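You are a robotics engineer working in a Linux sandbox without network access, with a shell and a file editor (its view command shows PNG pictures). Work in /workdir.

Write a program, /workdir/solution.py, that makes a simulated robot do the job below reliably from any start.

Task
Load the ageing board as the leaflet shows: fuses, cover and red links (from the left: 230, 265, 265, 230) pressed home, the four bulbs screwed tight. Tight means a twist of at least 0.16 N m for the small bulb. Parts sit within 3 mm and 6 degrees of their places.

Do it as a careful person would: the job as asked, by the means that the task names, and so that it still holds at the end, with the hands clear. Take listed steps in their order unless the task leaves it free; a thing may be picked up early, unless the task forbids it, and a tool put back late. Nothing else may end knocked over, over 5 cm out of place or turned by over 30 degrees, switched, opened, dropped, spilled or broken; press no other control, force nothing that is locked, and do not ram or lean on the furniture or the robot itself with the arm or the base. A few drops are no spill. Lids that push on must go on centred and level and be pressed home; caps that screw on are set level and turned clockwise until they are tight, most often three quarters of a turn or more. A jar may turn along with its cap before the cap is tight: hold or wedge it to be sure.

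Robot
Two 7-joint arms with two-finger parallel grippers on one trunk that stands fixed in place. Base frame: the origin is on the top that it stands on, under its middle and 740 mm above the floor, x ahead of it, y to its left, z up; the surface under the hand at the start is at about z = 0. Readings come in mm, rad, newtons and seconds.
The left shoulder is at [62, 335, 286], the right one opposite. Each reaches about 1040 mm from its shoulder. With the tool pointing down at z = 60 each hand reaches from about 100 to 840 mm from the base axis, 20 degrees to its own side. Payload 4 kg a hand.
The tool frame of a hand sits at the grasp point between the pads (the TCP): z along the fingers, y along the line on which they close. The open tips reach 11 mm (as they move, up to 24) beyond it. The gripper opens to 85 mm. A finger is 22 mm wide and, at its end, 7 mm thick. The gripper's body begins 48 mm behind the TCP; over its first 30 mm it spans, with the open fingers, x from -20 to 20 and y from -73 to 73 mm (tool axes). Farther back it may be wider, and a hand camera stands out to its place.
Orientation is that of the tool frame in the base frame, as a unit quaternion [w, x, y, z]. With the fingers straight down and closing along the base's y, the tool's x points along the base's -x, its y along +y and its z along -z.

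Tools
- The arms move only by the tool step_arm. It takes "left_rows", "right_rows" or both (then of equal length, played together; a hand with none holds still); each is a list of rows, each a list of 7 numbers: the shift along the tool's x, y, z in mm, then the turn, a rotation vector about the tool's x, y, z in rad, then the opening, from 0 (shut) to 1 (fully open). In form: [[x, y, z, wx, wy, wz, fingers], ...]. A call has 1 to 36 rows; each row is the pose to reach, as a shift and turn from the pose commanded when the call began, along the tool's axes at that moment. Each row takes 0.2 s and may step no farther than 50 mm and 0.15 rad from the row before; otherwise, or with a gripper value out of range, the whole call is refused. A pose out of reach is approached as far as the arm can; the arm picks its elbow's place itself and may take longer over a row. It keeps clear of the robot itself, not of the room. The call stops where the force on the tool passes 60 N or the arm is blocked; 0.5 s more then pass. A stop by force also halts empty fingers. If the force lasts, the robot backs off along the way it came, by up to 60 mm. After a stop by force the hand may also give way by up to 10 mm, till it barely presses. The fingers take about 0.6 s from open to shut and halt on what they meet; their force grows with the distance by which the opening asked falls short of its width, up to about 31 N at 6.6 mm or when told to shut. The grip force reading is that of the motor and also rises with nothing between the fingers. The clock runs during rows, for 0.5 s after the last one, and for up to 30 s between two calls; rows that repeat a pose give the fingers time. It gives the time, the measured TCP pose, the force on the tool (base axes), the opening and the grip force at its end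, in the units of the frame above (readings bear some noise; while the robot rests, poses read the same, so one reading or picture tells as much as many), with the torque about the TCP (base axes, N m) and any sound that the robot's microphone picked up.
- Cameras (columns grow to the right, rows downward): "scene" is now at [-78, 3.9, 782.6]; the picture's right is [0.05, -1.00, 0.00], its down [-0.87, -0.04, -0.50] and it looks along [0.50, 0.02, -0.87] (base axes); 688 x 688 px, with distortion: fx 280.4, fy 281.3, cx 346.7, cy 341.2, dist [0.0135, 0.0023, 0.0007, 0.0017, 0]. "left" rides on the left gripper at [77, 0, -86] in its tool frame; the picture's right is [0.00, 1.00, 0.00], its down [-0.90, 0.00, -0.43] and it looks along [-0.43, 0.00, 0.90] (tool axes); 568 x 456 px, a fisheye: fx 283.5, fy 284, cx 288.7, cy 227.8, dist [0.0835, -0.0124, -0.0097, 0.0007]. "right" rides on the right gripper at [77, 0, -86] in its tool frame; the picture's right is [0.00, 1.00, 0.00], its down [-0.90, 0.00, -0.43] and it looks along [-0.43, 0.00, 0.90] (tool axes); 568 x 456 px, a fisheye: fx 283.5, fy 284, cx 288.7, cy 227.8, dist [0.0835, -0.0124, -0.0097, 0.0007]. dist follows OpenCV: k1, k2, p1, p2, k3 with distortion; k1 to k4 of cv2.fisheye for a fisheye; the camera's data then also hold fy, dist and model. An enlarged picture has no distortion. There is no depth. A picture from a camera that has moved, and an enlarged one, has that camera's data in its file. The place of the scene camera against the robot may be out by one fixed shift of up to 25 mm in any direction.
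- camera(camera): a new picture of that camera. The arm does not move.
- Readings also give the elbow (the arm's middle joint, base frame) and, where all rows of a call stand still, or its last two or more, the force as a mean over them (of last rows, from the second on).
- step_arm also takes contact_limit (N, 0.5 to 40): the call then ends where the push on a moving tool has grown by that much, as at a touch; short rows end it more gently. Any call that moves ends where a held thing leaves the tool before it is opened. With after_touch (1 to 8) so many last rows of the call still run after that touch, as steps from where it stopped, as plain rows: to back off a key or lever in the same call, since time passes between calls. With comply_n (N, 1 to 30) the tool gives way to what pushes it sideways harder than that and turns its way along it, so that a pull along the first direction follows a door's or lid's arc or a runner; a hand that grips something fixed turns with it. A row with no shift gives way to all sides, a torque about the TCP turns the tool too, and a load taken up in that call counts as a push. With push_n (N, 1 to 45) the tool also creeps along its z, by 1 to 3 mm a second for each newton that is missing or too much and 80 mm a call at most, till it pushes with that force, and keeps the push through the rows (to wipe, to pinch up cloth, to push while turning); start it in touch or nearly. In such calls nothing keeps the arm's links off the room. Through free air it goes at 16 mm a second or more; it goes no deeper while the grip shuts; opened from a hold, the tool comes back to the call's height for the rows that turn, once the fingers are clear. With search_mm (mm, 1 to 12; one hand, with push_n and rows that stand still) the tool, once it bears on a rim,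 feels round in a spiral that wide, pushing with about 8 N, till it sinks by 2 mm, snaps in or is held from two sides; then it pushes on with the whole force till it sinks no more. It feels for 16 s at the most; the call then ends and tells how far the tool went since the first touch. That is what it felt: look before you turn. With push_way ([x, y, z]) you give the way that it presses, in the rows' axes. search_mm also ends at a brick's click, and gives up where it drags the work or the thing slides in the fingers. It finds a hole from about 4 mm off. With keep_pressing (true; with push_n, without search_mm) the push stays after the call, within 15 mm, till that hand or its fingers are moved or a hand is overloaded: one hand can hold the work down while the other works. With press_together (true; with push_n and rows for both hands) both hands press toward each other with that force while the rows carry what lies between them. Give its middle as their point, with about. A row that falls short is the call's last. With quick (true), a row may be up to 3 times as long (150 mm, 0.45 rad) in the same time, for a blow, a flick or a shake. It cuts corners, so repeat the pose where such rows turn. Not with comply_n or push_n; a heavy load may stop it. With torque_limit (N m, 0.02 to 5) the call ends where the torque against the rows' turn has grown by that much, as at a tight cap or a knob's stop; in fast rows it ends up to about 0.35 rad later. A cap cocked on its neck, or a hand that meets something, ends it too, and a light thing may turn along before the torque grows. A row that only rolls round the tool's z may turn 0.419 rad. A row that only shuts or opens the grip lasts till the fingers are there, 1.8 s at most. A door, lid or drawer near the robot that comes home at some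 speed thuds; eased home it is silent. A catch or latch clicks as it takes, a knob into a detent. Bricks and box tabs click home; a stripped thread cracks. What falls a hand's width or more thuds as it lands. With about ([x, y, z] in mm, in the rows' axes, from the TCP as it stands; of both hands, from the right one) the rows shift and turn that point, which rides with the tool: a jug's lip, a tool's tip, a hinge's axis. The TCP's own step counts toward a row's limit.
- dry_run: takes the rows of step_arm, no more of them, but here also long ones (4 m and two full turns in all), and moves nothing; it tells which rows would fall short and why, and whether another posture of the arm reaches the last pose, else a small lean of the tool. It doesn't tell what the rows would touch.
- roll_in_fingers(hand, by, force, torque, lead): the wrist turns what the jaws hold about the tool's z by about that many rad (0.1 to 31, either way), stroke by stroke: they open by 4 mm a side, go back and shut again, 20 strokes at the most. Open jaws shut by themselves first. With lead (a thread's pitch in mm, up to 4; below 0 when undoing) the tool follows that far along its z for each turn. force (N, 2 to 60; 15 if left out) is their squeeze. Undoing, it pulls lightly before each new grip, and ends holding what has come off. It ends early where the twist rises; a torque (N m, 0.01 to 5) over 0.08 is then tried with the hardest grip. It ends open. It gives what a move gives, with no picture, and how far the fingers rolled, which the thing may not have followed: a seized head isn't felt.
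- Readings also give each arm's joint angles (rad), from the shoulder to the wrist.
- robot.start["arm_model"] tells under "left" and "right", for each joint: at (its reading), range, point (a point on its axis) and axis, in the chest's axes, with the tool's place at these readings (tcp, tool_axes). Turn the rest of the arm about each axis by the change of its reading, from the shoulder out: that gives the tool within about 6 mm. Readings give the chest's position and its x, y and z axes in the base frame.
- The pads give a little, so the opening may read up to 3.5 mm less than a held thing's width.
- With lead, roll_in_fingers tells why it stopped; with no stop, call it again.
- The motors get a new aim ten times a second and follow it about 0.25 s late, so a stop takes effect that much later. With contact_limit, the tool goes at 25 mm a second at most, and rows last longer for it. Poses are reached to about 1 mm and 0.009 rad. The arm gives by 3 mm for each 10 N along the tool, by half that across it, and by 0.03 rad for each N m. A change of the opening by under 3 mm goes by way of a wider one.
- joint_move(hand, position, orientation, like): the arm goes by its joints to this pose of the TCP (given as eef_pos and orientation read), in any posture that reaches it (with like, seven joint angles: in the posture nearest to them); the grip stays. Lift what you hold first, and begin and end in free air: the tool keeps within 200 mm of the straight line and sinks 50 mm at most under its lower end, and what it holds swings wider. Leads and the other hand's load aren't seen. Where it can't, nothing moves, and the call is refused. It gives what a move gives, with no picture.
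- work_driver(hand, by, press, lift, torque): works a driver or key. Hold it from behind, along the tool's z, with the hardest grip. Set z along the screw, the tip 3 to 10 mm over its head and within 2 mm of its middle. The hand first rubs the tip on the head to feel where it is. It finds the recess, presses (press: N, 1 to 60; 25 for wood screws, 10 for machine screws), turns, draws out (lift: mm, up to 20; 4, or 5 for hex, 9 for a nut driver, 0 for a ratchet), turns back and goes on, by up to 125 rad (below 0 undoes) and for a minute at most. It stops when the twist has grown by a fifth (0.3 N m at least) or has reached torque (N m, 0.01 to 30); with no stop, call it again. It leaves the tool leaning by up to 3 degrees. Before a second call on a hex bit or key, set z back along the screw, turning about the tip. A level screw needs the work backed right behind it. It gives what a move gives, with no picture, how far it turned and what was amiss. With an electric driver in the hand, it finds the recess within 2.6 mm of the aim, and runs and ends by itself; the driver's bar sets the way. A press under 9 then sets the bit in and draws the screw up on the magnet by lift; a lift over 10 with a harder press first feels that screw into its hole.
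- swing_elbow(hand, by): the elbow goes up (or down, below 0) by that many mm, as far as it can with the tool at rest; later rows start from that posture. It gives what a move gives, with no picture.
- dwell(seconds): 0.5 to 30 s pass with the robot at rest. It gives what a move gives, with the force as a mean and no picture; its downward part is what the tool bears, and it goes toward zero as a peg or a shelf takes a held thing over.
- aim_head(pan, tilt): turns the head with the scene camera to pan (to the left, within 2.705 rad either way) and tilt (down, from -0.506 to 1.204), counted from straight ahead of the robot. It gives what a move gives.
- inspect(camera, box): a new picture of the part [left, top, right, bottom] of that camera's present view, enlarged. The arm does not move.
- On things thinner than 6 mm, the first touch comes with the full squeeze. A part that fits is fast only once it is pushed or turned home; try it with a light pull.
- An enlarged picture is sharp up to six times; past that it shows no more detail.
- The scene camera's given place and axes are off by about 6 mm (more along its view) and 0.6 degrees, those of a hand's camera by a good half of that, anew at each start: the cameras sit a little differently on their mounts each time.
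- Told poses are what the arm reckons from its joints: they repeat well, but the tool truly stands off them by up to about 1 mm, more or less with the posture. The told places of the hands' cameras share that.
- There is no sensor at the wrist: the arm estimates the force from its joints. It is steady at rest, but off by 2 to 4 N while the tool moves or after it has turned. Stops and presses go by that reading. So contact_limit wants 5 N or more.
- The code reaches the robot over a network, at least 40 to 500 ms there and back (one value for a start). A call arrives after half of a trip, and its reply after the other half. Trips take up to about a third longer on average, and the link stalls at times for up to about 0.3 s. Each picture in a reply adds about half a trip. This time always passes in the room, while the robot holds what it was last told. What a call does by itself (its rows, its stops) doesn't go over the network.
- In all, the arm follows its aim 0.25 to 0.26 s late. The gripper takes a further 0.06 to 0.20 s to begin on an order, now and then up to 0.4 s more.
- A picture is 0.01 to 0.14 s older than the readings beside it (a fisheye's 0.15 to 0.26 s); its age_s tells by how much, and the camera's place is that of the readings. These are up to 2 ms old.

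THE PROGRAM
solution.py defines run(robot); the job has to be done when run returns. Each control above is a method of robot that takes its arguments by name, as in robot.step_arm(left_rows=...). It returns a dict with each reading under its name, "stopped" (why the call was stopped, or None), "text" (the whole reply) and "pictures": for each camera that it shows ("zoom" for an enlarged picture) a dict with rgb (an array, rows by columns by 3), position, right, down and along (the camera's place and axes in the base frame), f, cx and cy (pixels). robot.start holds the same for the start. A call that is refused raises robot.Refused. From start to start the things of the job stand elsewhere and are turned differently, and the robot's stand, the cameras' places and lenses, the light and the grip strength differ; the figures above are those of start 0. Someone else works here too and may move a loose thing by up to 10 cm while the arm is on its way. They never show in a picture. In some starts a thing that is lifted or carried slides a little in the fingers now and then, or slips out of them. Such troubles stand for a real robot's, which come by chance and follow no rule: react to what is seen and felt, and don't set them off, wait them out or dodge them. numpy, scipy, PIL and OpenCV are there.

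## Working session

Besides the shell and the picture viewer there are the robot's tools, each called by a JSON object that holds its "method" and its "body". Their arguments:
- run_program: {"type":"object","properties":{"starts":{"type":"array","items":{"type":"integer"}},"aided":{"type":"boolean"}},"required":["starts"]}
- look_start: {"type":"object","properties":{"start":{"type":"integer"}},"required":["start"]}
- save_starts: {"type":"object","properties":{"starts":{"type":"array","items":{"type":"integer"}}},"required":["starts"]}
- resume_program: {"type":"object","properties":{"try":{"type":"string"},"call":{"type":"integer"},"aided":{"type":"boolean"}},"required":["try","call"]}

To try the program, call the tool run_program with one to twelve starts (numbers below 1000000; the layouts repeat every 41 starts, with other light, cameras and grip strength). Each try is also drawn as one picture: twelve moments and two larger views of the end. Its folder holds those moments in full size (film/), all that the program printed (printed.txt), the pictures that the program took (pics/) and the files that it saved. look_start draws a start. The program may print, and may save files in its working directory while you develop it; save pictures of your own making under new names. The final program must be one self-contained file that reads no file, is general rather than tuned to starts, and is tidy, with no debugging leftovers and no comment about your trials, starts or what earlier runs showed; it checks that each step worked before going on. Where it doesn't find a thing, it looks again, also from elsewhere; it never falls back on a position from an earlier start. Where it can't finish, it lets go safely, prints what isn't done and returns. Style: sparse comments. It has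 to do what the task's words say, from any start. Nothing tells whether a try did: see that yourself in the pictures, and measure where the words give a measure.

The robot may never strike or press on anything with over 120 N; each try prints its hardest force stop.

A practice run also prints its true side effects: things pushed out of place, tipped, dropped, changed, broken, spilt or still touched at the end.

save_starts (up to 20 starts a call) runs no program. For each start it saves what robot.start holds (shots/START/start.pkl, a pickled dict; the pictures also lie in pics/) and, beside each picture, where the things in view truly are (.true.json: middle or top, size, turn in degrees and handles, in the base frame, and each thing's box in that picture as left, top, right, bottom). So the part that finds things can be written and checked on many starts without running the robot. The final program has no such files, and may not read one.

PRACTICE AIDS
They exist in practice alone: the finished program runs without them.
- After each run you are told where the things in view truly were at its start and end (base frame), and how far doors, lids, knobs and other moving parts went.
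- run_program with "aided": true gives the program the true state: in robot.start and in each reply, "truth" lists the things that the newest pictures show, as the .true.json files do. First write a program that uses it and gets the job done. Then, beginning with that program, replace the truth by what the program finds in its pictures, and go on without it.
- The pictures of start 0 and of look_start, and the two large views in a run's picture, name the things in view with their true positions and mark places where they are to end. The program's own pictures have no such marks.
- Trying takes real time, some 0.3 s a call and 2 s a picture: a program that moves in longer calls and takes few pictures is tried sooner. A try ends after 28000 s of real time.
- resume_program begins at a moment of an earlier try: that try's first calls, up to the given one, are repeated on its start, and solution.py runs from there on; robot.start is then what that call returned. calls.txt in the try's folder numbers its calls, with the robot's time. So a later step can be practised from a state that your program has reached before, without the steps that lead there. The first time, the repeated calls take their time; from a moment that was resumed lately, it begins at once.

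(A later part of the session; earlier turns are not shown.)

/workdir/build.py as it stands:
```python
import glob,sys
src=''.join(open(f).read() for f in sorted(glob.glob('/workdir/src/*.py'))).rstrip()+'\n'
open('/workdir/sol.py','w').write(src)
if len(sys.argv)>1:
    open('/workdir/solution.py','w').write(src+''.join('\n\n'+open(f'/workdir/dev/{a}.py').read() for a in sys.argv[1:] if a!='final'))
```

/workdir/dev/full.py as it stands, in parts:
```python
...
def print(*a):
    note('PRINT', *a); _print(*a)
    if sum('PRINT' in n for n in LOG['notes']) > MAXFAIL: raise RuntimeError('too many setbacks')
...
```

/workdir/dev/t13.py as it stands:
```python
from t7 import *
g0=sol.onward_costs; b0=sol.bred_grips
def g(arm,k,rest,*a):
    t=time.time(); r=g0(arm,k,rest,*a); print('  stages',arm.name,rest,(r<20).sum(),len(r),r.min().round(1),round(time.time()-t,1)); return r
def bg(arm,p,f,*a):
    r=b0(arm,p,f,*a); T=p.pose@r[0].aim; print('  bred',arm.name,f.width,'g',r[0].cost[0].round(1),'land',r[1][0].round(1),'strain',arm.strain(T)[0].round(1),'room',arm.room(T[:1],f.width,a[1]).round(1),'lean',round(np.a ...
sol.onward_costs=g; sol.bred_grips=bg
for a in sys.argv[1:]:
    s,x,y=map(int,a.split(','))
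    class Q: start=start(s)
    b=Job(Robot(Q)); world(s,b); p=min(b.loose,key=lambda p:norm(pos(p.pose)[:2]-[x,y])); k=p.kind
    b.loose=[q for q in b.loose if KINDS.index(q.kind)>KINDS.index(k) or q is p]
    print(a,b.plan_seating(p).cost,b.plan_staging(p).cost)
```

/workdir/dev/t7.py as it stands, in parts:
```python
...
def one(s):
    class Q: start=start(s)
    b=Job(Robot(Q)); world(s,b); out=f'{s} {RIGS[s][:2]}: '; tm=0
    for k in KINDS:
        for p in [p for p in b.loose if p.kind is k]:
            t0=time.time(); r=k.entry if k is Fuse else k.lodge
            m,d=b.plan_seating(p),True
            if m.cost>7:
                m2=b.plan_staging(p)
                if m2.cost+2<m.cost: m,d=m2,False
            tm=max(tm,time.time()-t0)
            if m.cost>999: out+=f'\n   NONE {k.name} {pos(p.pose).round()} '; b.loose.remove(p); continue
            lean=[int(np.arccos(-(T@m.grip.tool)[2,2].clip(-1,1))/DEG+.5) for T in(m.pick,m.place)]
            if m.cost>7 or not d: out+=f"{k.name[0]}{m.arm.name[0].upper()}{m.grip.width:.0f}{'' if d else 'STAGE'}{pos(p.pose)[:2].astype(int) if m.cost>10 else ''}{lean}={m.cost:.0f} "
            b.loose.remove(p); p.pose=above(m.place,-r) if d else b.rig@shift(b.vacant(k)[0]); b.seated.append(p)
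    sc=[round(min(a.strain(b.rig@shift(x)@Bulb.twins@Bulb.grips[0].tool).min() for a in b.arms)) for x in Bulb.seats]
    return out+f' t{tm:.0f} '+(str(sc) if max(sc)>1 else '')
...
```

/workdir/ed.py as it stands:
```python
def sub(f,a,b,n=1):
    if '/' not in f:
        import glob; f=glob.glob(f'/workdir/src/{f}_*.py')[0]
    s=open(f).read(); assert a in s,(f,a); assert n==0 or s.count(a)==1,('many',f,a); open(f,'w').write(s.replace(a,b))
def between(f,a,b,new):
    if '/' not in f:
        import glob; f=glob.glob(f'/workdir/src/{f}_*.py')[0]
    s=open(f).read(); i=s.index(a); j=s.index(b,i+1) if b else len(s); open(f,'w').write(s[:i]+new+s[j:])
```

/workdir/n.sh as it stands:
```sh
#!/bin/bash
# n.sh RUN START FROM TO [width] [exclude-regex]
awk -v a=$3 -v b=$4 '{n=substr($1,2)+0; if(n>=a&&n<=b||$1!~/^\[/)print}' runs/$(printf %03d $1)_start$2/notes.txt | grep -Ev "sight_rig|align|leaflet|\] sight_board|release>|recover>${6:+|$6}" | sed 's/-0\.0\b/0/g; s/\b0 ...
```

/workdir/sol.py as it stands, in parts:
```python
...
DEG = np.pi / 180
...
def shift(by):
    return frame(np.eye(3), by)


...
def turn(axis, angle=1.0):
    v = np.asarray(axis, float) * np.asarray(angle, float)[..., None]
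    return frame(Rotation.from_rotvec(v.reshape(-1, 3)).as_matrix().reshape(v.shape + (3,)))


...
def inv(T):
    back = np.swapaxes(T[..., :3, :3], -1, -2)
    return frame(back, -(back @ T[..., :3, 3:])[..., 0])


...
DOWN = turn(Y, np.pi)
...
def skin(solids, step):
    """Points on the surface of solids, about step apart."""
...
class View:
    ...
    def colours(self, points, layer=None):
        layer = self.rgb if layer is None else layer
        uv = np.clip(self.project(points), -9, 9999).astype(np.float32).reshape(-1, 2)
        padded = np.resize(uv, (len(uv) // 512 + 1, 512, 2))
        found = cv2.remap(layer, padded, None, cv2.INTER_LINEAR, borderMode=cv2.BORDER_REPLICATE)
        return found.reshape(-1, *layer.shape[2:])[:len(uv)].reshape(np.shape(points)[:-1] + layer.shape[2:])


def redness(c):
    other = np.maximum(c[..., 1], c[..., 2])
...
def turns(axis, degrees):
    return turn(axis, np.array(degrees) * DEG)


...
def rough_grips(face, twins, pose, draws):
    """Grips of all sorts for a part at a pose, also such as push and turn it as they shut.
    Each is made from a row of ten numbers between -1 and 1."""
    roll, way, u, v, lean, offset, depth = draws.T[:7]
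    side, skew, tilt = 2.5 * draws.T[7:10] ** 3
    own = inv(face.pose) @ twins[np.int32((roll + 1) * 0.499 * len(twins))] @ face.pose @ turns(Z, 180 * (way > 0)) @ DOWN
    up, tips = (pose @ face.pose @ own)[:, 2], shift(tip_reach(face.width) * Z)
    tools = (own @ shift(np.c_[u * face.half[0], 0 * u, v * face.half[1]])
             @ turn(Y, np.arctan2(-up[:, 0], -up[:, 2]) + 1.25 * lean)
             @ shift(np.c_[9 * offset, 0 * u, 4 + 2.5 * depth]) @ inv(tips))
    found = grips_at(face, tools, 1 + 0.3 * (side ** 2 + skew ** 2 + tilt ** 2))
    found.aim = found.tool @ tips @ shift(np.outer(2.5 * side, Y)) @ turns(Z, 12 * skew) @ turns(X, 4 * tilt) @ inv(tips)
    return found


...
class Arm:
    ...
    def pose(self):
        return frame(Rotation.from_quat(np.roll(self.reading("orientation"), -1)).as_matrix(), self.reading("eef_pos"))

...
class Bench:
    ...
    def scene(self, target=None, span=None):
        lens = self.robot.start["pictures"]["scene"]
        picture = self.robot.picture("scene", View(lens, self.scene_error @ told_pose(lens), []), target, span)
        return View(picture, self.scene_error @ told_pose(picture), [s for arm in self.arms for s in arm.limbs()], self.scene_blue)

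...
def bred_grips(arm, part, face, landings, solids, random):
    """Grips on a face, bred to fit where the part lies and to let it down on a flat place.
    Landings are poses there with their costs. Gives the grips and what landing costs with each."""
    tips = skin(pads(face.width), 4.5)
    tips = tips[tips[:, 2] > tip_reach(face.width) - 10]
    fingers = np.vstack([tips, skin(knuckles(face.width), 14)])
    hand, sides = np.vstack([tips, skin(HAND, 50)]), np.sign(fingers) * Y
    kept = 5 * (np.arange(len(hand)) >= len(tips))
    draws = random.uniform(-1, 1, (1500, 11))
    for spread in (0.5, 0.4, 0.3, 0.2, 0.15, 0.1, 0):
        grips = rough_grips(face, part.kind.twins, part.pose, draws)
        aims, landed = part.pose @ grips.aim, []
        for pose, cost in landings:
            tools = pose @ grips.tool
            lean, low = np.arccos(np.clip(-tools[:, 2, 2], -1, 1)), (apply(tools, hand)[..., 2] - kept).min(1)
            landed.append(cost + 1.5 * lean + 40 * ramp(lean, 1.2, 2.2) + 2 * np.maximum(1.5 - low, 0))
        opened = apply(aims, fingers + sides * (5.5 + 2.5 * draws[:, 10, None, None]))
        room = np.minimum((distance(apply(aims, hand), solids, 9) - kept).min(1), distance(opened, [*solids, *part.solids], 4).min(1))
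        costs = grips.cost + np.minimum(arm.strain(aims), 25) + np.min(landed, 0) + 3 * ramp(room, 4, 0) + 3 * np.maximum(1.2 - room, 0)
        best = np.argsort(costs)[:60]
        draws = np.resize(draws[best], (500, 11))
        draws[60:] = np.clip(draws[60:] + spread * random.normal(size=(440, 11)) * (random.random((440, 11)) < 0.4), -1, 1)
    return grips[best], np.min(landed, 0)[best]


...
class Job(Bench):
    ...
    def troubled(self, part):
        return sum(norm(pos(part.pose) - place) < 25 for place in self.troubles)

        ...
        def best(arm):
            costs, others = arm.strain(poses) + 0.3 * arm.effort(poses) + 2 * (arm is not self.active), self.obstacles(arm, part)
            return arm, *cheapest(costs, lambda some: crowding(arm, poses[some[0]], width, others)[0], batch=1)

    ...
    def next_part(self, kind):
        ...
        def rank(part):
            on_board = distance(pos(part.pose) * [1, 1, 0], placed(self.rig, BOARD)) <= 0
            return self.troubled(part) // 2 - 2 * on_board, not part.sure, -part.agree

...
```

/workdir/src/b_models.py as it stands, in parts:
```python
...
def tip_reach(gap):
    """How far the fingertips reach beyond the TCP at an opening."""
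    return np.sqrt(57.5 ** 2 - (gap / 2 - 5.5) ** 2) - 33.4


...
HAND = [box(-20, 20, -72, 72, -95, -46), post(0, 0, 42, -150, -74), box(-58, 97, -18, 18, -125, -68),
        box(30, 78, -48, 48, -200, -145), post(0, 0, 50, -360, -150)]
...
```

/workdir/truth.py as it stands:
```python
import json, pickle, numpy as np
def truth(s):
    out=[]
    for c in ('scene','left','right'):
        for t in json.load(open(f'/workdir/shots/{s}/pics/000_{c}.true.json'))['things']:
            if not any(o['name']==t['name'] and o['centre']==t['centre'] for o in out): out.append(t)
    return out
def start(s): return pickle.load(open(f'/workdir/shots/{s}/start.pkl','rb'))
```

```bash
cd /workdir && cat > e_tmp.py <<'EOF'
from ed import *
between('e','    own = inv(face.pose) @ twins','    tools = (own','''    twin, own = twins[np.int32((roll + 1) * 0.499 * len(twins))], turns(Z, 180 * (way > 0)) @ DOWN
    up, tips = (pose @ twin @ face.pose @ own)[:, 2], shift(tip_reach(face.width) * Z)
''')
sub('e','found.aim = found.tool @ tips @','found.aim = twin @ found.tool @ tips @')
EOF
python3 e_tmp.py; python3 build.py log full; cd dev; python3 t13.py 25,482,-409; time python3 t7.py
```

```text
  stages left 0 120 120 0.0 0.1
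  stages right 0 86 120 0.0 0.1
  bred right 38 g 1.9 land 1.4 strain 1.0 room [-2.3] lean 15 ok 0
  bred right 10.3 g 3.0 land 1.5 strain 0.6 room [-5.2] lean 23 ok 0
  bred left 38 g 2.8 land 1.5 strain 2.5 room [-8.5] lean 29 ok 0
  bred left 10.3 g 7.6 land 2.5 strain 3.0 room [1.2] lean 41 ok 53
25,482,-409 inf 14.417573793831412
0 [295, -30]:  t4 
1 [295, 70]: fR38STAGE[1, 1]=3  t4 
2 [295, 20]:  t3 
3 [295, -30]: lL30STAGE[ 414 -115][1, 1]=14 bR45STAGE[89, 12]=7  t7 
4 [295, 20]:  t2 
5 [295, -30]: fR10STAGE[6, 6]=5  t8 
6 [245, 520]: fR38STAGE[2, 2]=3 lL13[20, 20]=8  t4 [0, 0, 0, 2]
7 [245, 220]: fR10STAGE[1, 1]=6 lL13[45, 45]=7  t7 [2, 0, 0, 0]
8 [295, -30]:  t0 
9 [295, -80]: fR38STAGE[3, 3]=6  t7 
10 [295, 70]:  t2 
11 [295, 70]: bL45STAGE[78, 30]=8  t9 
12 [245, -80]: fR38STAGE[0, 0]=5 lR30STAGE[ 358 -238][0, 0]=11 bR26STAGE[89, 3]=10  t10 
13 [245, 20]: lR30STAGE[  18 -227][49, 41]=15  t6 
14 [295, 570]: fR38STAGE[5, 5]=6 lL30STAGE[202 203][25, 25]=12 bL26STAGE[90, 10]=8  t7 
15 [295, 170]: fR38STAGE[4, 4]=3 bL45STAGE[89, 5]=7  t3 
16 [295, 170]: lL30STAGE[0, 0]=8  t3 
17 [295, 70]: bR26STAGE[82, 29]=9  t6 
18 [245, -80]:  t1 
19 [295, 70]: fR38STAGE[1, 1]=5 lL30STAGE[ 285 -137][1, 1]=10  t7 
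20 [245, -30]: lL30STAGE[ 253 -300][4, 4]=11  t8 
21 [245, -80]:  t1 
22 [295, -30]: lL30STAGE[172 -27][2, 2]=10  t6 
23 [295, 20]:  t4 
24 [245, 220]: lL30STAGE[ 233 -151][0, 0]=22  t5 [2, 0, 0, 0]
25 [295, -30]: fR10STAGE[3, 3]=5 fL10STAGE[ 482 -409][42, 42]=14 lL30STAGE[ 359 -274][7, 7]=12 lL30STAGE[0, 0]=9 bR26STAGE[252 168][86, 17]=11  t9 
26 [245, -80]: lR30STAGE[ 345 -336][37, 37]=16 bR26STAGE[89, 6]=8  t6 
27 [295, -80]: fR38STAGE[0, 0]=4  t1 
28 [295, 70]: fR10STAGE[5, 5]=4 bL26STAGE[90, 29]=7  t5 
29 [295, -30]: lR30STAGE[ 172 -369][44, 44]=11  t4 
30 [295, -30]: bR45STAGE[83, 58]=9  t6 
31 [295, -30]: lR30STAGE[ 308 -226][0, 0]=10  t7 
32 [295, -30]: lR30STAGE[ 246 -233][17, 17]=11  t6 
33 [295, 470]: bL26STAGE[83, 47]=6  t5 
34 [245, -80]: lR30STAGE[  22 -237][40, 50]=24  t3 
35 [295, 370]: bL26STAGE[82, 54]=7  t6 
36 [295, 470]: lL30STAGE[222  98][4, 4]=12  t4 
37 [295, 370]: bL26STAGE[83, 30]=7  t5 
38 [295, 370]: bL45STAGE[90, 58]=6  t4 
39 [295, 170]: fR38STAGE[1, 1]=3  t2 
40 [295, -30]:  t1 
real	3m48.877s
user	7m28.436s
sys	0m3.160s
```

```bash
cd /workdir/dev; python3 t13.py 24,233,-151 34,22,-237 26,345,-336; python3 - <<'EOF'
import sys; sys.path.insert(0,'..')
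from truth import truth
import os; os.chdir('..')
for s in (24,34,13,29,26,14):
    print(s,[( [round(c) for c in t['centre']],round(t.get('yaw',0)),round(t['tilt'])) for t in truth(s) if 'link' in t['name']])
EOF
```

```text
  stages left 1 14 192 10.6 0.1
  stages right 1 22 192 6.6 0.0
  stages left 2 24 192 4.4 0.1
  stages right 2 3 192 7.6 0.0
  bred right 13 g 5.8 land 26.2 strain 5.4 room [-26.3] lean 84 ok 0
  bred right 30 g 1.3 land 8.6 strain 0.3 room [5.6] lean 11 ok 60
  bred left 13 g 4.6 land 32.4 strain inf room [-27.3] lean 83 ok 0
  bred left 30 g 1.1 land 8.4 strain 0.1 room [4.9] lean 0 ok 60
24,233,-151 inf 10.542425485688987
  stages left 1 28 142 6.0 0.0
  stages right 1 21 142 8.3 0.0
  stages left 2 1 143 6.0 0.0
  stages right 2 9 143 4.1 0.1
  bred right 13 g 5.5 land 7.1 strain 4.1 room [-9.3] lean 48 ok 0
  bred right 30 g 2.0 land 8.4 strain 3.0 room [-6.4] lean 36 ok 1
  bred left 13 g 7.9 land 7.1 strain 2.8 room [-0.5] lean 53 ok 0
  bred left 30 g 2.1 land 8.5 strain inf room [-1.] lean 31 ok 0
34,22,-237 inf inf
  stages left 1 27 104 5.5 0.0
  stages right 1 17 104 6.3 0.0
  stages left 2 3 104 5.2 0.0
  stages right 2 7 104 3.8 0.0
  bred right 13 g 6.9 land 24.3 strain 2.8 room [-51.1] lean 90 ok 0
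  bred right 30 g 3.2 land 7.1 strain 1.0 room [1.7] lean 37 ok 60
  bred left 13 g 7.4 land 23.4 strain inf room [-54.7] lean 90 ok 0
  bred left 30 g 3.7 land 7.1 strain 0.9 room [1.3] lean 33 ok 60
26,345,-336 inf 16.076883141524853
24 [([70, 131, 19], 142, 0), ([389, 31, 19], 143, 0), ([363, 156, 19], -85, 0), ([237, -145, 15], 150, 90)]
34 [([359, -222, 19], 115, 0), ([22, -237, 19], 179, 0), ([335, -365, 25], -91, 0), ([143, -482, 19], -8, 0)]
13 [([49, -175, 19], 128, 0), ([120, -138, 19], -106, 0), ([18, -227, 19], 105, 0), ([293, -414, 19], 53, 0)]
29 [([140, -15, 19], 96, 0), ([173, -376, 15], 1, 90), ([135, -94, 19], -72, 0), ([162, -216, 19], -160, 0)]
26 [([109, -31, 19], 108, 0), ([256, -510, 19], 144, 0), ([389, -292, 19], -71, 0), ([347, -330, 12], 167, 94)]
14 [([126, 458, 19], -6, 0), ([204, 197, 7], 10, 90), ([226, 159, 19], -42, 0), ([530, 322, 19], -117, 0)]
```

```bash
cd /workdir; python3 - <<'EOF'
from truth import truth
for t in truth(34): print(t['name'],[round(c) for c in t['centre']],round(t.get('yaw',0)),round(t.get('tilt',0)))
import cv2,glob
f=glob.glob('shots/34/pics/*scene.png')[0]; im=cv2.imread(f); cv2.imwrite('v/a.png',cv2.resize(im[230:560,230:640],None,fx=2.4,fy=2.4,interpolation=cv2.INTER_CUBIC))
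EOF
```

```text
cartridge fuse [310, -267, 5] 43 0
cartridge fuse [311, -477, 5] 20 133
cartridge fuse [393, -343, 5] -47 0
cartridge fuse [388, -398, 5] 120 0
red link plug [359, -222, 19] 115 0
red link plug [22, -237, 19] 179 0
red link plug [335, -365, 25] -91 0
red link plug [143, -482, 19] -8 0
small bulb [198, 240, 49] -90 0
small bulb [59, 217, 43] -177 0
small bulb [385, 255, 43] -180 0
small bulb [251, 136, 30] 120 56
clear fuse cover [312, 345, 20] 4 0
ageing leaflet [561, -157, 133] -89 0
```

View /workdir/v/a.png

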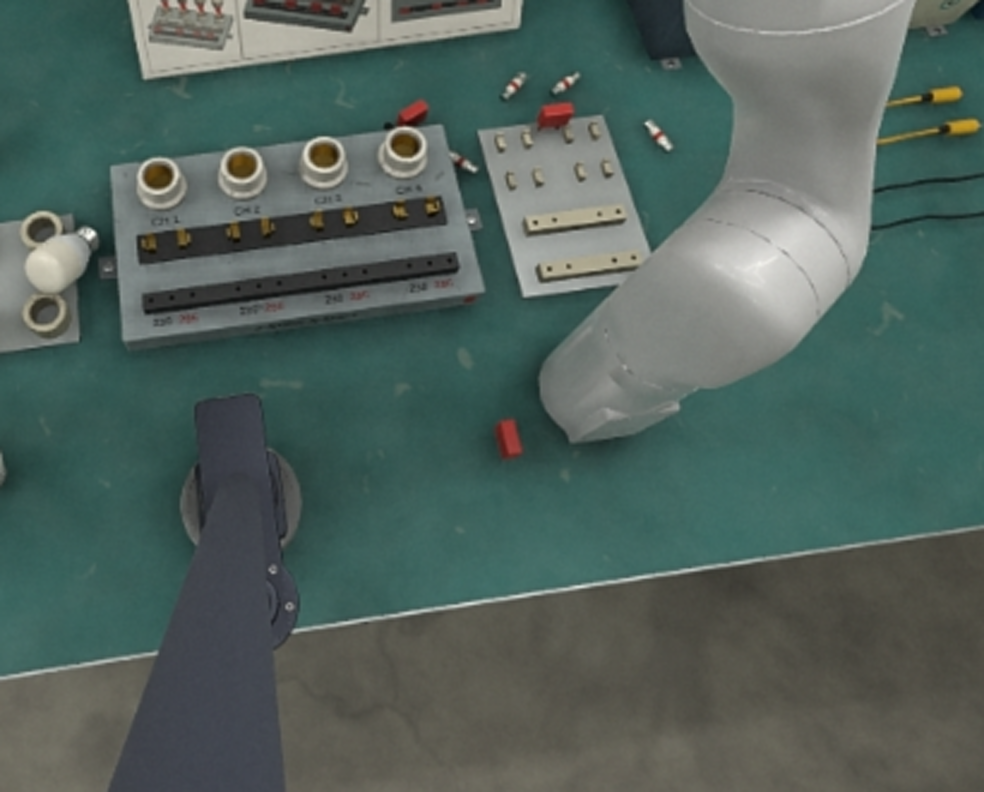

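```bash
cd /workdir && cat > e_tmp.py <<'EOF'
from ed import *
between('e','    found.aim = twin @ found.tool','    return found\n\n\ndef joined','''    ends = twin @ found.tool @ tips
    askew = turn((pose @ ends)[:, 2, :3], 12 * DEG * skew) @ turns(X, 4 * tilt)
    found.aim = ends @ shift(np.outer(2.5 * side, Y)) @ askew @ inv(tips)
''')
sub('i','''            return self.troubled(part) // 2 - 2 * on_board, not part.sure, -part.agree''',
'''            return self.troubled(part) // 2 - 2 * on_board, part.pose[2, 2] > 0.8, not part.sure, -part.agree''')
sub('dev/t7.py',"for p in [p for p in b.loose if p.kind is k]:","for p in sorted([p for p in b.loose if p.kind is k],key=lambda p:p.pose[2,2]>.8):")
EOF
python3 e_tmp.py; python3 build.py log full; cd dev; python3 t13.py 34,22,-237 13,18,-227 25,482,-409 26,345,-336 29,172,-369 | grep -v stages
```

```text
  bred right 13 g 3.9 land 7.3 strain 2.7 room [-2.4] lean 46 ok 19
  bred right 30 g 2.2 land 8.2 strain 2.0 room [2.7] lean 41 ok 60
  bred left 13 g 4.0 land 7.4 strain 3.4 room [2.7] lean 44 ok 60
  bred left 30 g 4.3 land 8.5 strain 6.4 room [-76.7] lean 30 ok 54
34,22,-237 inf 15.49816023340503
  bred right 13 g 5.7 land 6.0 strain 2.3 room [-37.8] lean 72 ok 0
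  bred right 30 g 1.8 land 8.4 strain 2.0 room [-1.] lean 50 ok 26
  bred left 13 g 5.1 land 7.1 strain 1.3 room [-29.1] lean 31 ok 0
  bred left 30 g 2.5 land 8.5 strain 2.1 room [6.2] lean 47 ok 55
13,18,-227 inf 14.465263828658749
  bred right 38 g 2.1 land 1.5 strain 1.0 room [-1.8] lean 14 ok 0
  bred right 10.3 g 6.0 land 3.1 strain 0.2 room [-8.5] lean 8 ok 0
  bred left 38 g 5.0 land 1.5 strain 2.6 room [-8.2] lean 27 ok 0
  bred left 10.3 g 5.5 land 1.5 strain 1.6 room [-8.6] lean 35 ok 0
25,482,-409 inf inf
  bred right 13 g 6.9 land 25.6 strain 2.3 room [-28.1] lean 80 ok 0
  bred right 30 g 2.6 land 7.1 strain 1.0 room [1.8] lean 36 ok 55
  bred left 13 g 6.3 land 26.0 strain inf room [-26.6] lean 82 ok 0
  bred left 30 g 1.8 land 7.1 strain 1.0 room [1.8] lean 36 ok 60
26,345,-336 inf 16.08931222087499
  bred right 13 g 6.7 land 28.0 strain 3.1 room [-24.8] lean 84 ok 0
  bred right 30 g 3.1 land 7.6 strain 1.4 room [9.9] lean 44 ok 60
  bred left 13 g 6.4 land 26.3 strain inf room [-26.7] lean 81 ok 0
  bred left 30 g 2.1 land 6.7 strain 1.4 room [-0.6] lean 10 ok 53
29,172,-369 inf 12.239553335676154
```

```bash
cd /workdir; python3 - <<'EOF'
from truth import truth
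for t in truth(25): print(t['name'],[round(c) for c in t['centre']],round(t.get('yaw',0)),round(t.get('tilt',0)))
import cv2,glob
f=glob.glob('shots/25/pics/*scene.png')[0]; im=cv2.imread(f); a=cv2.resize(im[150:400,280:580],None,fx=2.2,fy=2.2,interpolation=cv2.INTER_CUBIC)
b=cv2.imread(glob.glob('shots/25/pics/*right.png')[0]); b=cv2.resize(b,(int(568*550/456),550))
cv2.imwrite('v/a.png',cv2.hconcat([a,b]))
EOF
```

```text
cartridge fuse [341, -246, 11] 139 11
cartridge fuse [291, -381, 10] 108 17
cartridge fuse [413, -243, 5] -75 0
cartridge fuse [482, -409, 5] 2 0
red link plug [324, -452, 19] 131 0
red link plug [117, -244, 19] 69 0
red link plug [361, -281, 18] 13 74
red link plug [430, -129, 7] 108 90
small bulb [42, 216, 43] -179 0
small bulb [152, 169, 43] 20 0
small bulb [247, 290, 49] -81 0
small bulb [235, 165, 21] -111 77
clear fuse cover [385, 397, 20] 6 0
ageing leaflet [571, -150, 133] -92 0
```

View /workdir/v/a.png

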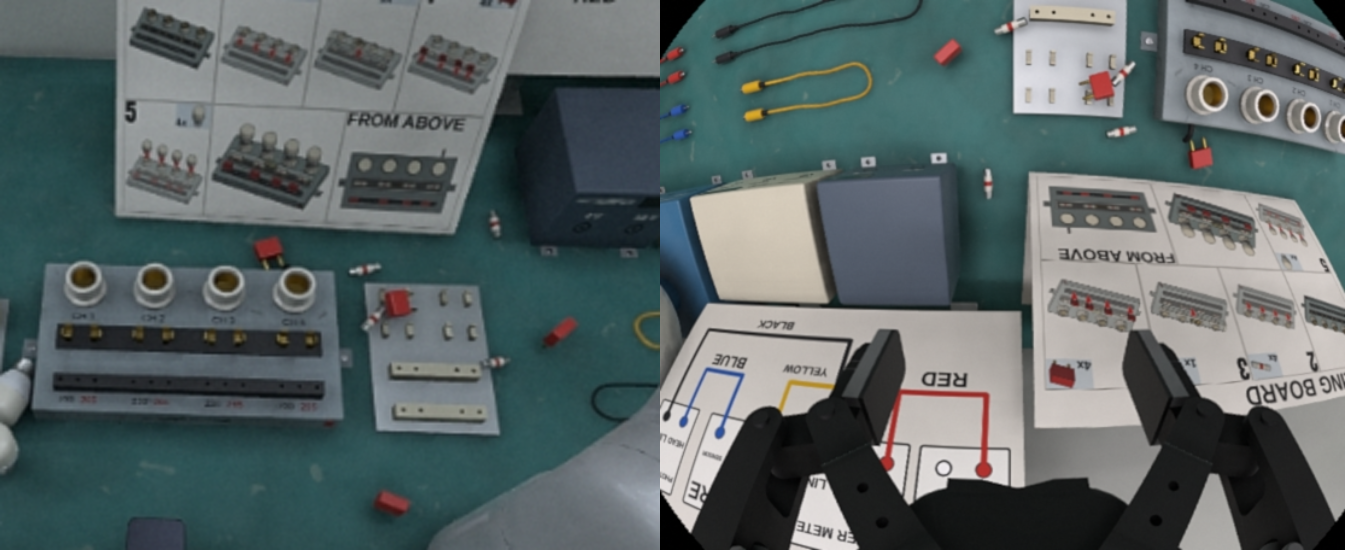

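```bash
cd /workdir && cat > e_tmp.py <<'EOF'
from ed import *
between('h','    hand, sides = np.vstack([tips, skin(HAND, 50)])','        aims, landed =','''    sides, draws = np.sign(fingers) * Y, random.uniform(-1, 1, (1500, 11))
    for spread in (0.5, 0.4, 0.3, 0.25, 0.2, 0.15, 0.1, 0):
        hand = np.vstack([tips, skin(HAND, 50 if spread > 0.2 else 24)])
        kept = 5 * (np.arange(len(hand)) >= len(tips))
        grips = rough_grips(face, part.kind.twins, part.pose, draws)
''')
sub('h','''        draws = np.resize(draws[best], (500, 11))
        draws[60:] = np.clip(draws[60:] + spread * random.normal(size=(440, 11)) * (random.random((440, 11)) < 0.4), -1, 1)
''','''        if costs[best[0]] > 25 + 60 * spread:
            break
        draws = np.resize(draws[best], (400, 11))
        draws[60:] = np.clip(draws[60:] + spread * random.normal(size=(340, 11)) * (random.random((340, 11)) < 0.4), -1, 1)
''')
EOF
python3 e_tmp.py; python3 build.py log full; cd dev; time python3 t13.py 34,22,-237 13,18,-227 25,482,-409 26,345,-336 29,172,-369 | grep -v stages
```

```text
  bred right 13 g 3.5 land 7.4 strain 3.2 room [2.] lean 44 ok 9
  bred right 30 g 2.3 land 8.3 strain 2.3 room [3.5] lean 39 ok 31
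  bred left 13 g 3.7 land 7.4 strain 3.0 room [2.5] lean 43 ok 51
  bred left 30 g 2.6 land 8.1 strain inf room [0.9] lean 47 ok 0
34,22,-237 inf 17.94150443108157
  bred right 13 g 4.0 land 6.1 strain 3.8 room [-45.6] lean 69 ok 0
  bred right 30 g 3.5 land 8.5 strain 1.3 room [4.5] lean 49 ok 60
  bred left 13 g 3.8 land 6.5 strain inf room [-76.6] lean 53 ok 0
  bred left 30 g 1.8 land 8.6 strain 2.0 room [4.3] lean 45 ok 49
13,18,-227 inf 14.691009698711524
  bred right 38 g 2.4 land 1.5 strain 1.0 room [2.7] lean 14 ok 0
  bred right 10.3 g 6.7 land 4.6 strain 2.0 room [-1.2] lean 10 ok 0
  bred left 38 g 5.1 land 2.0 strain 1.6 room [-3.6] lean 37 ok 0
  bred left 10.3 g 2.3 land 3.8 strain 3.8 room [0.8] lean 56 ok 26
25,482,-409 inf 11.192541019818755
  bred right 13 g 2.8 land 66.5 strain 2.8 room [-57.8] lean 90 ok 0
  bred right 30 g 2.2 land 7.0 strain 0.9 room [1.4] lean 33 ok 46
  bred left 13 g 4.7 land 73.3 strain inf room [-28.7] lean 80 ok 0
  bred left 30 g 3.4 land 7.1 strain 0.9 room [1.5] lean 35 ok 60
26,345,-336 inf 15.824333726247676
  bred right 13 g 4.2 land 39.1 strain 3.8 room [-70.8] lean 93 ok 0
  bred right 30 g 1.6 land 7.6 strain 1.2 room [10.] lean 44 ok 60
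  bred left 13 g 4.7 land 72.6 strain inf room [-25.7] lean 80 ok 0
  bred left 30 g 3.1 land 6.9 strain 0.7 room [3.6] lean 20 ok 60
29,172,-369 inf 10.610781027224164
real	0m37.081s
user	0m36.666s
sys	0m0.385s
```

{"method": "run_program", "body": {"starts": [25,26,36,13,28,30]}}

```text
start 25: the program ran to its end; ended at 1478 s after 476 calls; force stops 0; side effects: none; picture: runs/015_start25/film.png
truly, at the start (base frame, mm): cartridge fuse middle [341.0, -246.0, 11.0], turned 139.0 degrees; cartridge fuse middle [291.0, -381.0, 10.0], turned 108.0 degrees; cartridge fuse middle [413.0, -243.0, 5.0], turned -75.0 degrees; cartridge fuse middle [482.0, -409.0, 5.0], turned 2.0 degrees; red link plug middle [324.0, -452.0, 19.0], turned 131.0 degrees; red link plug middle [117.0, -244.0, 19.0], turned 69.0 degrees; red link plug middle [361.0, -281.0, 18.0], turned 13.0 degrees; red link plug middle [430.0, -129.0, 7.0], turned 108.0 degrees; small bulb middle [42.0, 216.0, 43.0], turned -179.0 degrees; small bulb middle [152.0, 169.0, 43.0], turned 20.0 degrees; small bulb middle [247.0, 290.0, 49.0], turned -81.0 degrees; small bulb middle [235.0, 165.0, 21.0], turned -111.0 degrees; clear fuse cover middle [385.0, 397.0, 20.0], turned 6.0 degrees; ageing leaflet middle [571.0, -150.0, 133.0], turned -92.0 degrees
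truly, at the end (base frame, mm): cartridge fuse middle [295.0, -151.0, 46.0], turned 90.0 degrees; cartridge fuse middle [295.0, -69.0, 46.0], turned -90.0 degrees; cartridge fuse middle [295.0, 91.0, 46.0], turned -90.0 degrees; cartridge fuse middle [295.0, 9.0, 46.0], turned -90.0 degrees; red link plug middle [237.0, -140.0, 52.0], turned -90.0 degrees; red link plug middle [237.0, 1.0, 52.0], turned 90.0 degrees; red link plug middle [237.0, 100.0, 52.0], turned 90.0 degrees; red link plug middle [237.0, -79.0, 52.0], turned -90.0 degrees; small bulb middle [357.0, 10.0, 81.0], turned -5.0 degrees; small bulb middle [357.0, 90.0, 81.0], turned -169.0 degrees; small bulb middle [357.0, -70.0, 81.0], turned 68.0 degrees; small bulb middle [357.0, -150.0, 81.0], turned 19.0 degrees; clear fuse cover middle [295.0, -30.0, 52.0], turned -90.0 degrees
truly, parts that move: brown carton right wall turns from 90 (shut) to 0 (open) degrees: 2 at the start, 2 to 2 on the way, 2 at the end; brown carton right top flap turns from 90 (shut) to 0 (open) degrees: -0 at the start, -0 to -0 on the way, -0 at the end
fuse: the grip is not right
fuse: no hand can get at it
the board is loaded

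start 26: the program ran to its end; ended at 1385 s after 619 calls; force stops 0; side effects: none; picture: runs/015_start26/film.png
truly, at the start (base frame, mm): cartridge fuse middle [212.0, -306.0, 11.0], turned 85.0 degrees; cartridge fuse middle [262.0, -331.0, 11.0], turned -98.0 degrees; cartridge fuse middle [327.0, -282.0, 5.0], turned -168.0 degrees; cartridge fuse middle [452.0, -361.0, 5.0], turned 41.0 degrees; red link plug middle [109.0, -31.0, 19.0], turned 108.0 degrees; red link plug middle [256.0, -510.0, 19.0], turned 144.0 degrees; red link plug middle [389.0, -292.0, 19.0], turned -71.0 degrees; red link plug middle [347.0, -330.0, 12.0], turned 167.0 degrees; small bulb middle [44.0, 177.0, 43.0], turned -30.0 degrees; small bulb middle [80.0, 66.0, 43.0], turned 47.0 degrees; small bulb middle [239.0, 240.0, 49.0], turned 107.0 degrees; small bulb middle [208.0, 119.0, 20.0], turned 92.0 degrees; clear fuse cover middle [288.0, 325.0, 20.0], turned 0.0 degrees; ageing leaflet middle [516.0, -29.0, 133.0], turned -99.0 degrees; yellow lead middle [295.0, -681.0, 3.0]; yellow plug middle [315.0, -786.0, 7.0], turned -1.0 degrees
truly, at the end (base frame, mm): cartridge fuse middle [245.0, -121.0, 46.0], turned 90.0 degrees; cartridge fuse middle [245.0, 41.0, 46.0], turned -90.0 degrees; cartridge fuse middle [245.0, -39.0, 46.0], turned -90.0 degrees; cartridge fuse middle [245.0, -201.0, 46.0], turned 90.0 degrees; red link plug middle [187.0, -129.0, 52.0], turned 90.0 degrees; red link plug middle [187.0, 50.0, 52.0], turned -90.0 degrees; red link plug middle [187.0, -49.0, 52.0], turned 90.0 degrees; red link plug middle [459.0, -356.0, 7.0], turned -135.0 degrees; small bulb middle [44.0, 177.0, 43.0], turned -30.0 degrees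; small bulb middle [80.0, 66.0, 43.0], turned 47.0 degrees; small bulb middle [239.0, 240.0, 49.0], turned 107.0 degrees; small bulb middle [208.0, 119.0, 20.0], turned 92.0 degrees; clear fuse cover middle [245.0, -80.0, 52.0], turned -90.0 degrees
truly, parts that move: brown carton right wall turns from 90 (shut) to 0 (open) degrees: 2 at the start, 2 to 2 on the way, 2 at the end; brown carton back wall turns from 90 (shut) to 0 (open) degrees: 178 at the start, 178 to 178 on the way, 178 at the end
fuse: it is not where it was
link: it slipped out of the fingers
not done: 1 x link, 4 x bulb

start 36: the program ran to its end; ended at 1076 s after 395 calls; force stops 0; side effects: none; picture: runs/015_start36/film.png
truly, at the start (base frame, mm): cartridge fuse middle [353.0, 214.0, 11.0], turned 94.0 degrees; cartridge fuse middle [431.0, 86.0, 5.0], turned 27.0 degrees; cartridge fuse middle [439.0, 251.0, 5.0], turned 141.0 degrees; cartridge fuse middle [410.0, 172.0, 8.0], turned 1.0 degrees; red link plug middle [147.0, 263.0, 19.0], turned -113.0 degrees; red link plug middle [534.0, 109.0, 19.0], turned 132.0 degrees; red link plug middle [161.0, 350.0, 19.0], turned -47.0 degrees; red link plug middle [228.0, 94.0, 15.0], turned 54.0 degrees; small bulb middle [120.0, 837.0, 43.0], turned -40.0 degrees; small bulb middle [56.0, 681.0, 43.0], turned -46.0 degrees; small bulb middle [294.0, 790.0, 49.0], turned -155.0 degrees; small bulb middle [239.0, 672.0, 43.0], turned 94.0 degrees; clear fuse cover middle [364.0, 902.0, 20.0], turned -3.0 degrees; ageing leaflet middle [600.0, 490.0, 133.0], turned -90.0 degrees; yellow lead middle [345.0, -131.0, 3.0]; yellow plug middle [365.0, -236.0, 7.0], turned -2.0 degrees
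truly, at the end (base frame, mm): cartridge fuse middle [295.0, 430.0, 46.0], turned 90.0 degrees; cartridge fuse middle [295.0, 349.0, 46.0], turned 90.0 degrees; cartridge fuse middle [295.0, 511.0, 46.0], turned 90.0 degrees; cartridge fuse middle [295.0, 591.0, 46.0], turned 90.0 degrees; red link plug middle [237.0, 500.0, 52.0], turned -90.0 degrees; red link plug middle [237.0, 421.0, 52.0], turned -90.0 degrees; red link plug middle [237.0, 600.0, 52.0], turned 90.0 degrees; red link plug middle [237.0, 359.0, 52.0], turned 90.0 degrees; small bulb middle [357.0, 510.0, 81.0], turned 2.0 degrees; small bulb middle [357.0, 430.0, 81.0], turned 70.0 degrees; small bulb middle [357.0, 590.0, 81.0], turned -100.0 degrees; small bulb middle [357.0, 350.0, 81.0], turned 170.0 degrees; clear fuse cover middle [295.0, 470.0, 52.0], turned 90.0 degrees
the board is loaded

start 13: the program ran to its end; ended at 1107 s after 371 calls; force stops 0; side effects: none; picture: runs/015_start13/film.png
truly, at the start (base frame, mm): cartridge fuse middle [263.0, -205.0, 11.0], turned 78.0 degrees; cartridge fuse middle [350.0, -400.0, 5.0], turned -33.0 degrees; cartridge fuse middle [454.0, -272.0, 5.0], turned 159.0 degrees; cartridge fuse middle [388.0, -333.0, 5.0], turned 47.0 degrees; red link plug middle [49.0, -175.0, 19.0], turned 128.0 degrees; red link plug middle [120.0, -138.0, 19.0], turned -106.0 degrees; red link plug middle [18.0, -227.0, 19.0], turned 105.0 degrees; red link plug middle [293.0, -414.0, 19.0], turned 53.0 degrees; small bulb middle [156.0, 336.0, 43.0], turned 119.0 degrees; small bulb middle [198.0, 260.0, 49.0], turned -40.0 degrees; small bulb middle [282.0, 340.0, 49.0], turned 10.0 degrees; small bulb middle [282.0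, 260.0, 49.0], turned 60.0 degrees; clear fuse cover middle [466.0, 382.0, 20.0], turned 96.0 degrees; ageing leaflet middle [556.0, -26.0, 133.0], turned -87.0 degrees
truly, at the end (base frame, mm): cartridge fuse middle [245.0, 60.0, 46.0], turned 90.0 degrees; cartridge fuse middle [245.0, -20.0, 46.0], turned -90.0 degrees; cartridge fuse middle [245.0, -99.0, 46.0], turned 90.0 degrees; cartridge fuse middle [245.0, 139.0, 46.0], turned 90.0 degrees; red link plug middle [187.0, -29.0, 52.0], turned -90.0 degrees; red link plug middle [187.0, 150.0, 52.0], turned -90.0 degrees; red link plug middle [187.0, 51.0, 52.0], turned 90.0 degrees; red link plug middle [187.0, -90.0, 52.0], turned 90.0 degrees; small bulb middle [307.0, -100.0, 81.0], turned -65.0 degrees; small bulb middle [307.0, -20.0, 81.0], turned 120.0 degrees; small bulb middle [307.0, 140.0, 81.0], turned -158.0 degrees; small bulb middle [307.0, 60.0, 81.0], turned -91.0 degrees; clear fuse cover middle [245.0, 20.0, 52.0], turned -90.0 degrees
the board is loaded

start 28: the program ran to its end; ended at 964 s after 368 calls; force stops 0; side effects: none; picture: runs/015_start28/film.png
truly, at the start (base frame, mm): cartridge fuse middle [250.0, -127.0, 5.0], turned -150.0 degrees; cartridge fuse middle [264.0, -274.0, 11.0], turned 128.0 degrees; cartridge fuse middle [317.0, -176.0, 11.0], turned -2.0 degrees; cartridge fuse middle [388.0, -227.0, 11.0], turned 138.0 degrees; red link plug middle [191.0, -100.0, 19.0], turned 86.0 degrees; red link plug middle [233.0, -182.0, 26.0], turned -145.0 degrees; red link plug middle [43.0, -217.0, 19.0], turned 166.0 degrees; red link plug middle [93.0, -4.0, 19.0], turned 120.0 degrees; small bulb middle [211.0, 408.0, 43.0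], turned 101.0 degrees; small bulb middle [248.0, 310.0, 49.0], turned -40.0 degrees; small bulb middle [311.0, 477.0, 23.0], turned -10.0 degrees; small bulb middle [342.0, 342.0, 49.0], turned 54.0 degrees; clear fuse cover middle [497.0, 514.0, 20.0], turned -1.0 degrees; ageing leaflet middle [600.0, -21.0, 133.0], turned -98.0 degrees
truly, at the end (base frame, mm): cartridge fuse middle [295.0, 29.0, 46.0], turned -90.0 degrees; cartridge fuse middle [295.0, -51.0, 46.0], turned -90.0 degrees; cartridge fuse middle [295.0, 111.0, 46.0], turned -90.0 degrees; cartridge fuse middle [295.0, 191.0, 46.0], turned 90.0 degrees; red link plug middle [237.0, 20.0, 52.0], turned 90.0 degrees; red link plug middle [237.0, -41.0, 52.0], turned 90.0 degrees; red link plug middle [237.0, 101.0, 52.0], turned 90.0 degrees; red link plug middle [237.0, 199.0, 53.0], turned 90.0 degrees; small bulb middle [211.0, 408.0, 43.0], turned 101.0 degrees; small bulb middle [248.0, 310.0, 49.0], turned -40.0 degrees; small bulb middle [311.0, 478.0, 23.0], turned -11.0 degrees; small bulb middle [342.0, 342.0, 49.0], turned 54.0 degrees; clear fuse cover middle [295.0, 70.0, 52.0], turned -90.0 degrees; red tape gun middle [424.0, 852.0, 29.0], turned 5.0 degrees
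could not look at [  25. -200.    9.]: the arm fell short
could not look at [  55. -380.    9.]: the arm fell short
could not look at [ 25. -80.   9.]: the arm fell short
could not look at [  25. -290.    9.]: the arm fell short
could not look at [ 145. -380.    9.]: the arm fell short
fuse: the arm fell short
fuse: the arm fell short
fuse: the arm fell short
bulb: the grip is not right
bulb: the grip is not right

start 30: the program ran to its end; ended at 1127 s after 382 calls; force stops 0; side effects: none; picture: runs/015_start30/film.png
truly, at the start (base frame, mm): cartridge fuse middle [301.0, -268.0, 11.0], turned -89.0 degrees; cartridge fuse middle [305.0, -314.0, 11.0], turned 149.0 degrees; cartridge fuse middle [358.0, -213.0, 5.0], turned 11.0 degrees; cartridge fuse middle [411.0, -338.0, 8.0], turned 25.0 degrees; red link plug middle [103.0, -49.0, 19.0], turned -150.0 degrees; red link plug middle [520.0, -215.0, 19.0], turned -53.0 degrees; red link plug middle [570.0, -229.0, 19.0], turned -148.0 degrees; red link plug middle [436.0, -417.0, 19.0], turned 148.0 degrees; small bulb middle [200.0, 297.0, 43.0], turned -4.0 degrees; small bulb middle [160.0, 115.0, 43.0], turned 85.0 degrees; small bulb middle [332.0, 290.0, 49.0], turned 10.0 degrees; small bulb middle [238.0, 162.0, 20.0], turned 105.0 degrees; clear fuse cover middle [289.0, 428.0, 20.0], turned -150.0 degrees; ageing leaflet middle [575.0, 54.0, 133.0], turned -89.0 degrees
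truly, at the end (base frame, mm): cartridge fuse middle [295.0, 91.0, 46.0], turned -90.0 degrees; cartridge fuse middle [295.0, -71.0, 46.0], turned 90.0 degrees; cartridge fuse middle [295.0, -150.0, 46.0], turned 90.0 degrees; cartridge fuse middle [295.0, 11.0, 46.0], turned 90.0 degrees; red link plug middle [237.0, -79.0, 53.0], turned -90.0 degrees; red link plug middle [237.0, -140.0, 52.0], turned 90.0 degrees; red link plug middle [237.0, 0.0, 52.0], turned -90.0 degrees; red link plug middle [237.0, 99.0, 52.0], turned -90.0 degrees; small bulb middle [357.0, -70.0, 81.0], turned -166.0 degrees; small bulb middle [357.0, 10.0, 81.0], turned -161.0 degrees; small bulb middle [357.0, -150.0, 81.0], turned 137.0 degrees; small bulb middle [357.0, 90.0, 81.0], turned 29.0 degrees; clear fuse cover middle [295.0, -30.0, 52.0], turned 90.0 degrees
truly, parts that move: brown carton right wall turns from 90 (shut) to 0 (open) degrees: 2 at the start, 2 to 2 on the way, 2 at the end; brown carton back wall turns from 90 (shut) to 0 (open) degrees: 178 at the start, 178 to 178 on the way, 178 at the end; brown carton right bottom flap turns from 90 (shut) to 0 (open) degrees: -0 at the start, -0 to -0 on the way, -0 at the end
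bulb: the grip is not right
the board is loaded
```

```bash
cd /workdir; grep -n PRINT runs/015_start26/notes.txt; tail -1 runs/015_start*/notes.txt | grep wall; n=$(grep "slipped" runs/015_start26/notes.txt | head -1 | sed 's/^\[\([0-9]*\).*/\1/'); ./n.sh 15 26 $((n-25)) $((n+45)) 170
```

```text
95:[124 v37] PRINT fuse: it is not where it was
327:[436 v100] PRINT link: it slipped out of the fingers
444:[619 v135] PRINT not done: 1 x link, 4 x bulb
[411 v96] record link[453.5 -410.6 6.5 -100.9 41.7 100.9] 0.73S
[411 v96] plan_seating False
[411 v96] plan_staging right cost 7.6 g1.1 w30 open 46 lean 0,0 to [ 393. -351. 6.]
[411 v96] pick> link[453.5 -410.6 6.5 -100.9 41.7 100.9] 0.73
[414 v97] fit approach [-0.4 -0.7 0. ] 0.1 [0.75]
[416 v97] lower short 0.4 at [ 452.6 -411.1 27.6] F [-2.6 -1.6 1.4]
[418 v97] pick gap 30 link[453.2 -411.3 6.5 -100.9 41.7 100.9] 0.73 hold [0.6 0 21 0 -90.3 0]
[418 v97] put_down> 
[420 v97] lower short 0.3 at [ 393. -350.4 27.3] F [-0.7 -2.2 1.1]
[422 v97] examine> link[393.6 -351 6.3 -100.6 42 100.7] 0.73
[427 v99] record link[393.5 -350.7 6.5 -101.1 41.5 101.1] 0.81S
[427 v99] plan_seating False
[427 v99] plan_staging right cost 9.3 g1.4 w30 open 46 lean 1,1 to [ 453. -411. 6.]
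[427 v99] pick> link[393.5 -350.7 6.5 -101.1 41.5 101.1] 0.81
[430 v100] fit approach [ 0.2 -0.4 0. ] 0.2 [0.9]
[432 v100] lower short 0.7 at [ 392.9 -351.3 27.7] F [-0.1 0.5 -0.8]
[434 v100] pick gap 30.4 link[393.7 -351.1 6.5 -101 41.6 101] 0.81 hold [0.8 0 21.3 0 -89.4 0]
[434 v100] put_down> 
[436 v100] PRINT link: it slipped out of the fingers
[437 v100] examine> link[452.7 -411.1 26 0 0 0] 0.81
[442 v102] record link[452.1 -411.5 6.5 -101.3 41.3 101.3] 0.75S
[444 v103] record link[452.1 -411.5 6.5 -101.1 41.5 101.1] 0.83S
[444 v103] plan_seating False
[444 v103] plan_staging right cost 7.3 g1.2 w30 open 46 lean 0,0 to [ 453. -351. 6.]
[444 v103] pick> link[452.1 -411.5 6.5 -101.1 41.5 101.1] 0.83
[447 v104] fit approach [ 0.2 -0.2 0. ] 0.1 [0.75]
[449 v104] lower short 0.8 at [ 451.8 -412. 27.5] F [0 0.1 -0.7]
[451 v104] pick gap 30 link[452.2 -411.8 6.5 -101 41.6 101] 0.83 hold [0.9 0 21.2 0 -90.4 0]
[451 v104] put_down> 
[453 v104] lower short 0.5 at [ 452.9 -350.6 27.6] F [-1.7 -1.2 1.9]
[455 v104] examine> link[453.6 -351.3 6.3 -100.6 41.9 101.1] 0.83
[460 v106] record link[453.6 -350.6 6.5 -101.3 41.2 101.3] 0.78S
[462 v107] record link[453.5 -350.8 6.5 -101.5 41 101.5] 0.77S
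[462 v107] plan_seating False
[462 v107] plan_staging right cost 7.2 g1.3 w30 open 46 lean 2,2 to [ 393. -351. 6.]
[462 v107] pick> link[453.5 -350.8 6.5 -101.5 41 101.5] 0.77
[465 v108] fit approach [-0.4 -0.8 0. ] 0.9 [0.9]
[468 v108] lower short 1.2 at [ 453. -351.9 26.8] F [-1.3 1 -0.2]
[472 v108] pick gap 30 link[453.1 -351.6 6.5 -100.9 41.7 100.9] 0.77 hold [0.2 0 20.5 0 -88.3 0]
[472 v108] put_down> 
[474 v108] lower short 1.1 at [ 393.4 -350.2 27.2] F [-0.1 2.1 1.8]
[476 v108] examine> link[393.1 -349.9 6.7 -100.8 41.6 101.1] 0.77
[481 v110] record link[393.6 -350 7.6 -105.9 43.5 98.1] 0.93S
[481 v110] plan_seating False
[481 v110] plan_staging right cost 10.1 g1.1 w30 open 46 lean 1,6 to [ 393. -351. 6.]
[481 v110] pick> link[393.6 -350 7.6 -105.9 43.5 98.1] 0.93tail: option used in invalid context -- 1
```

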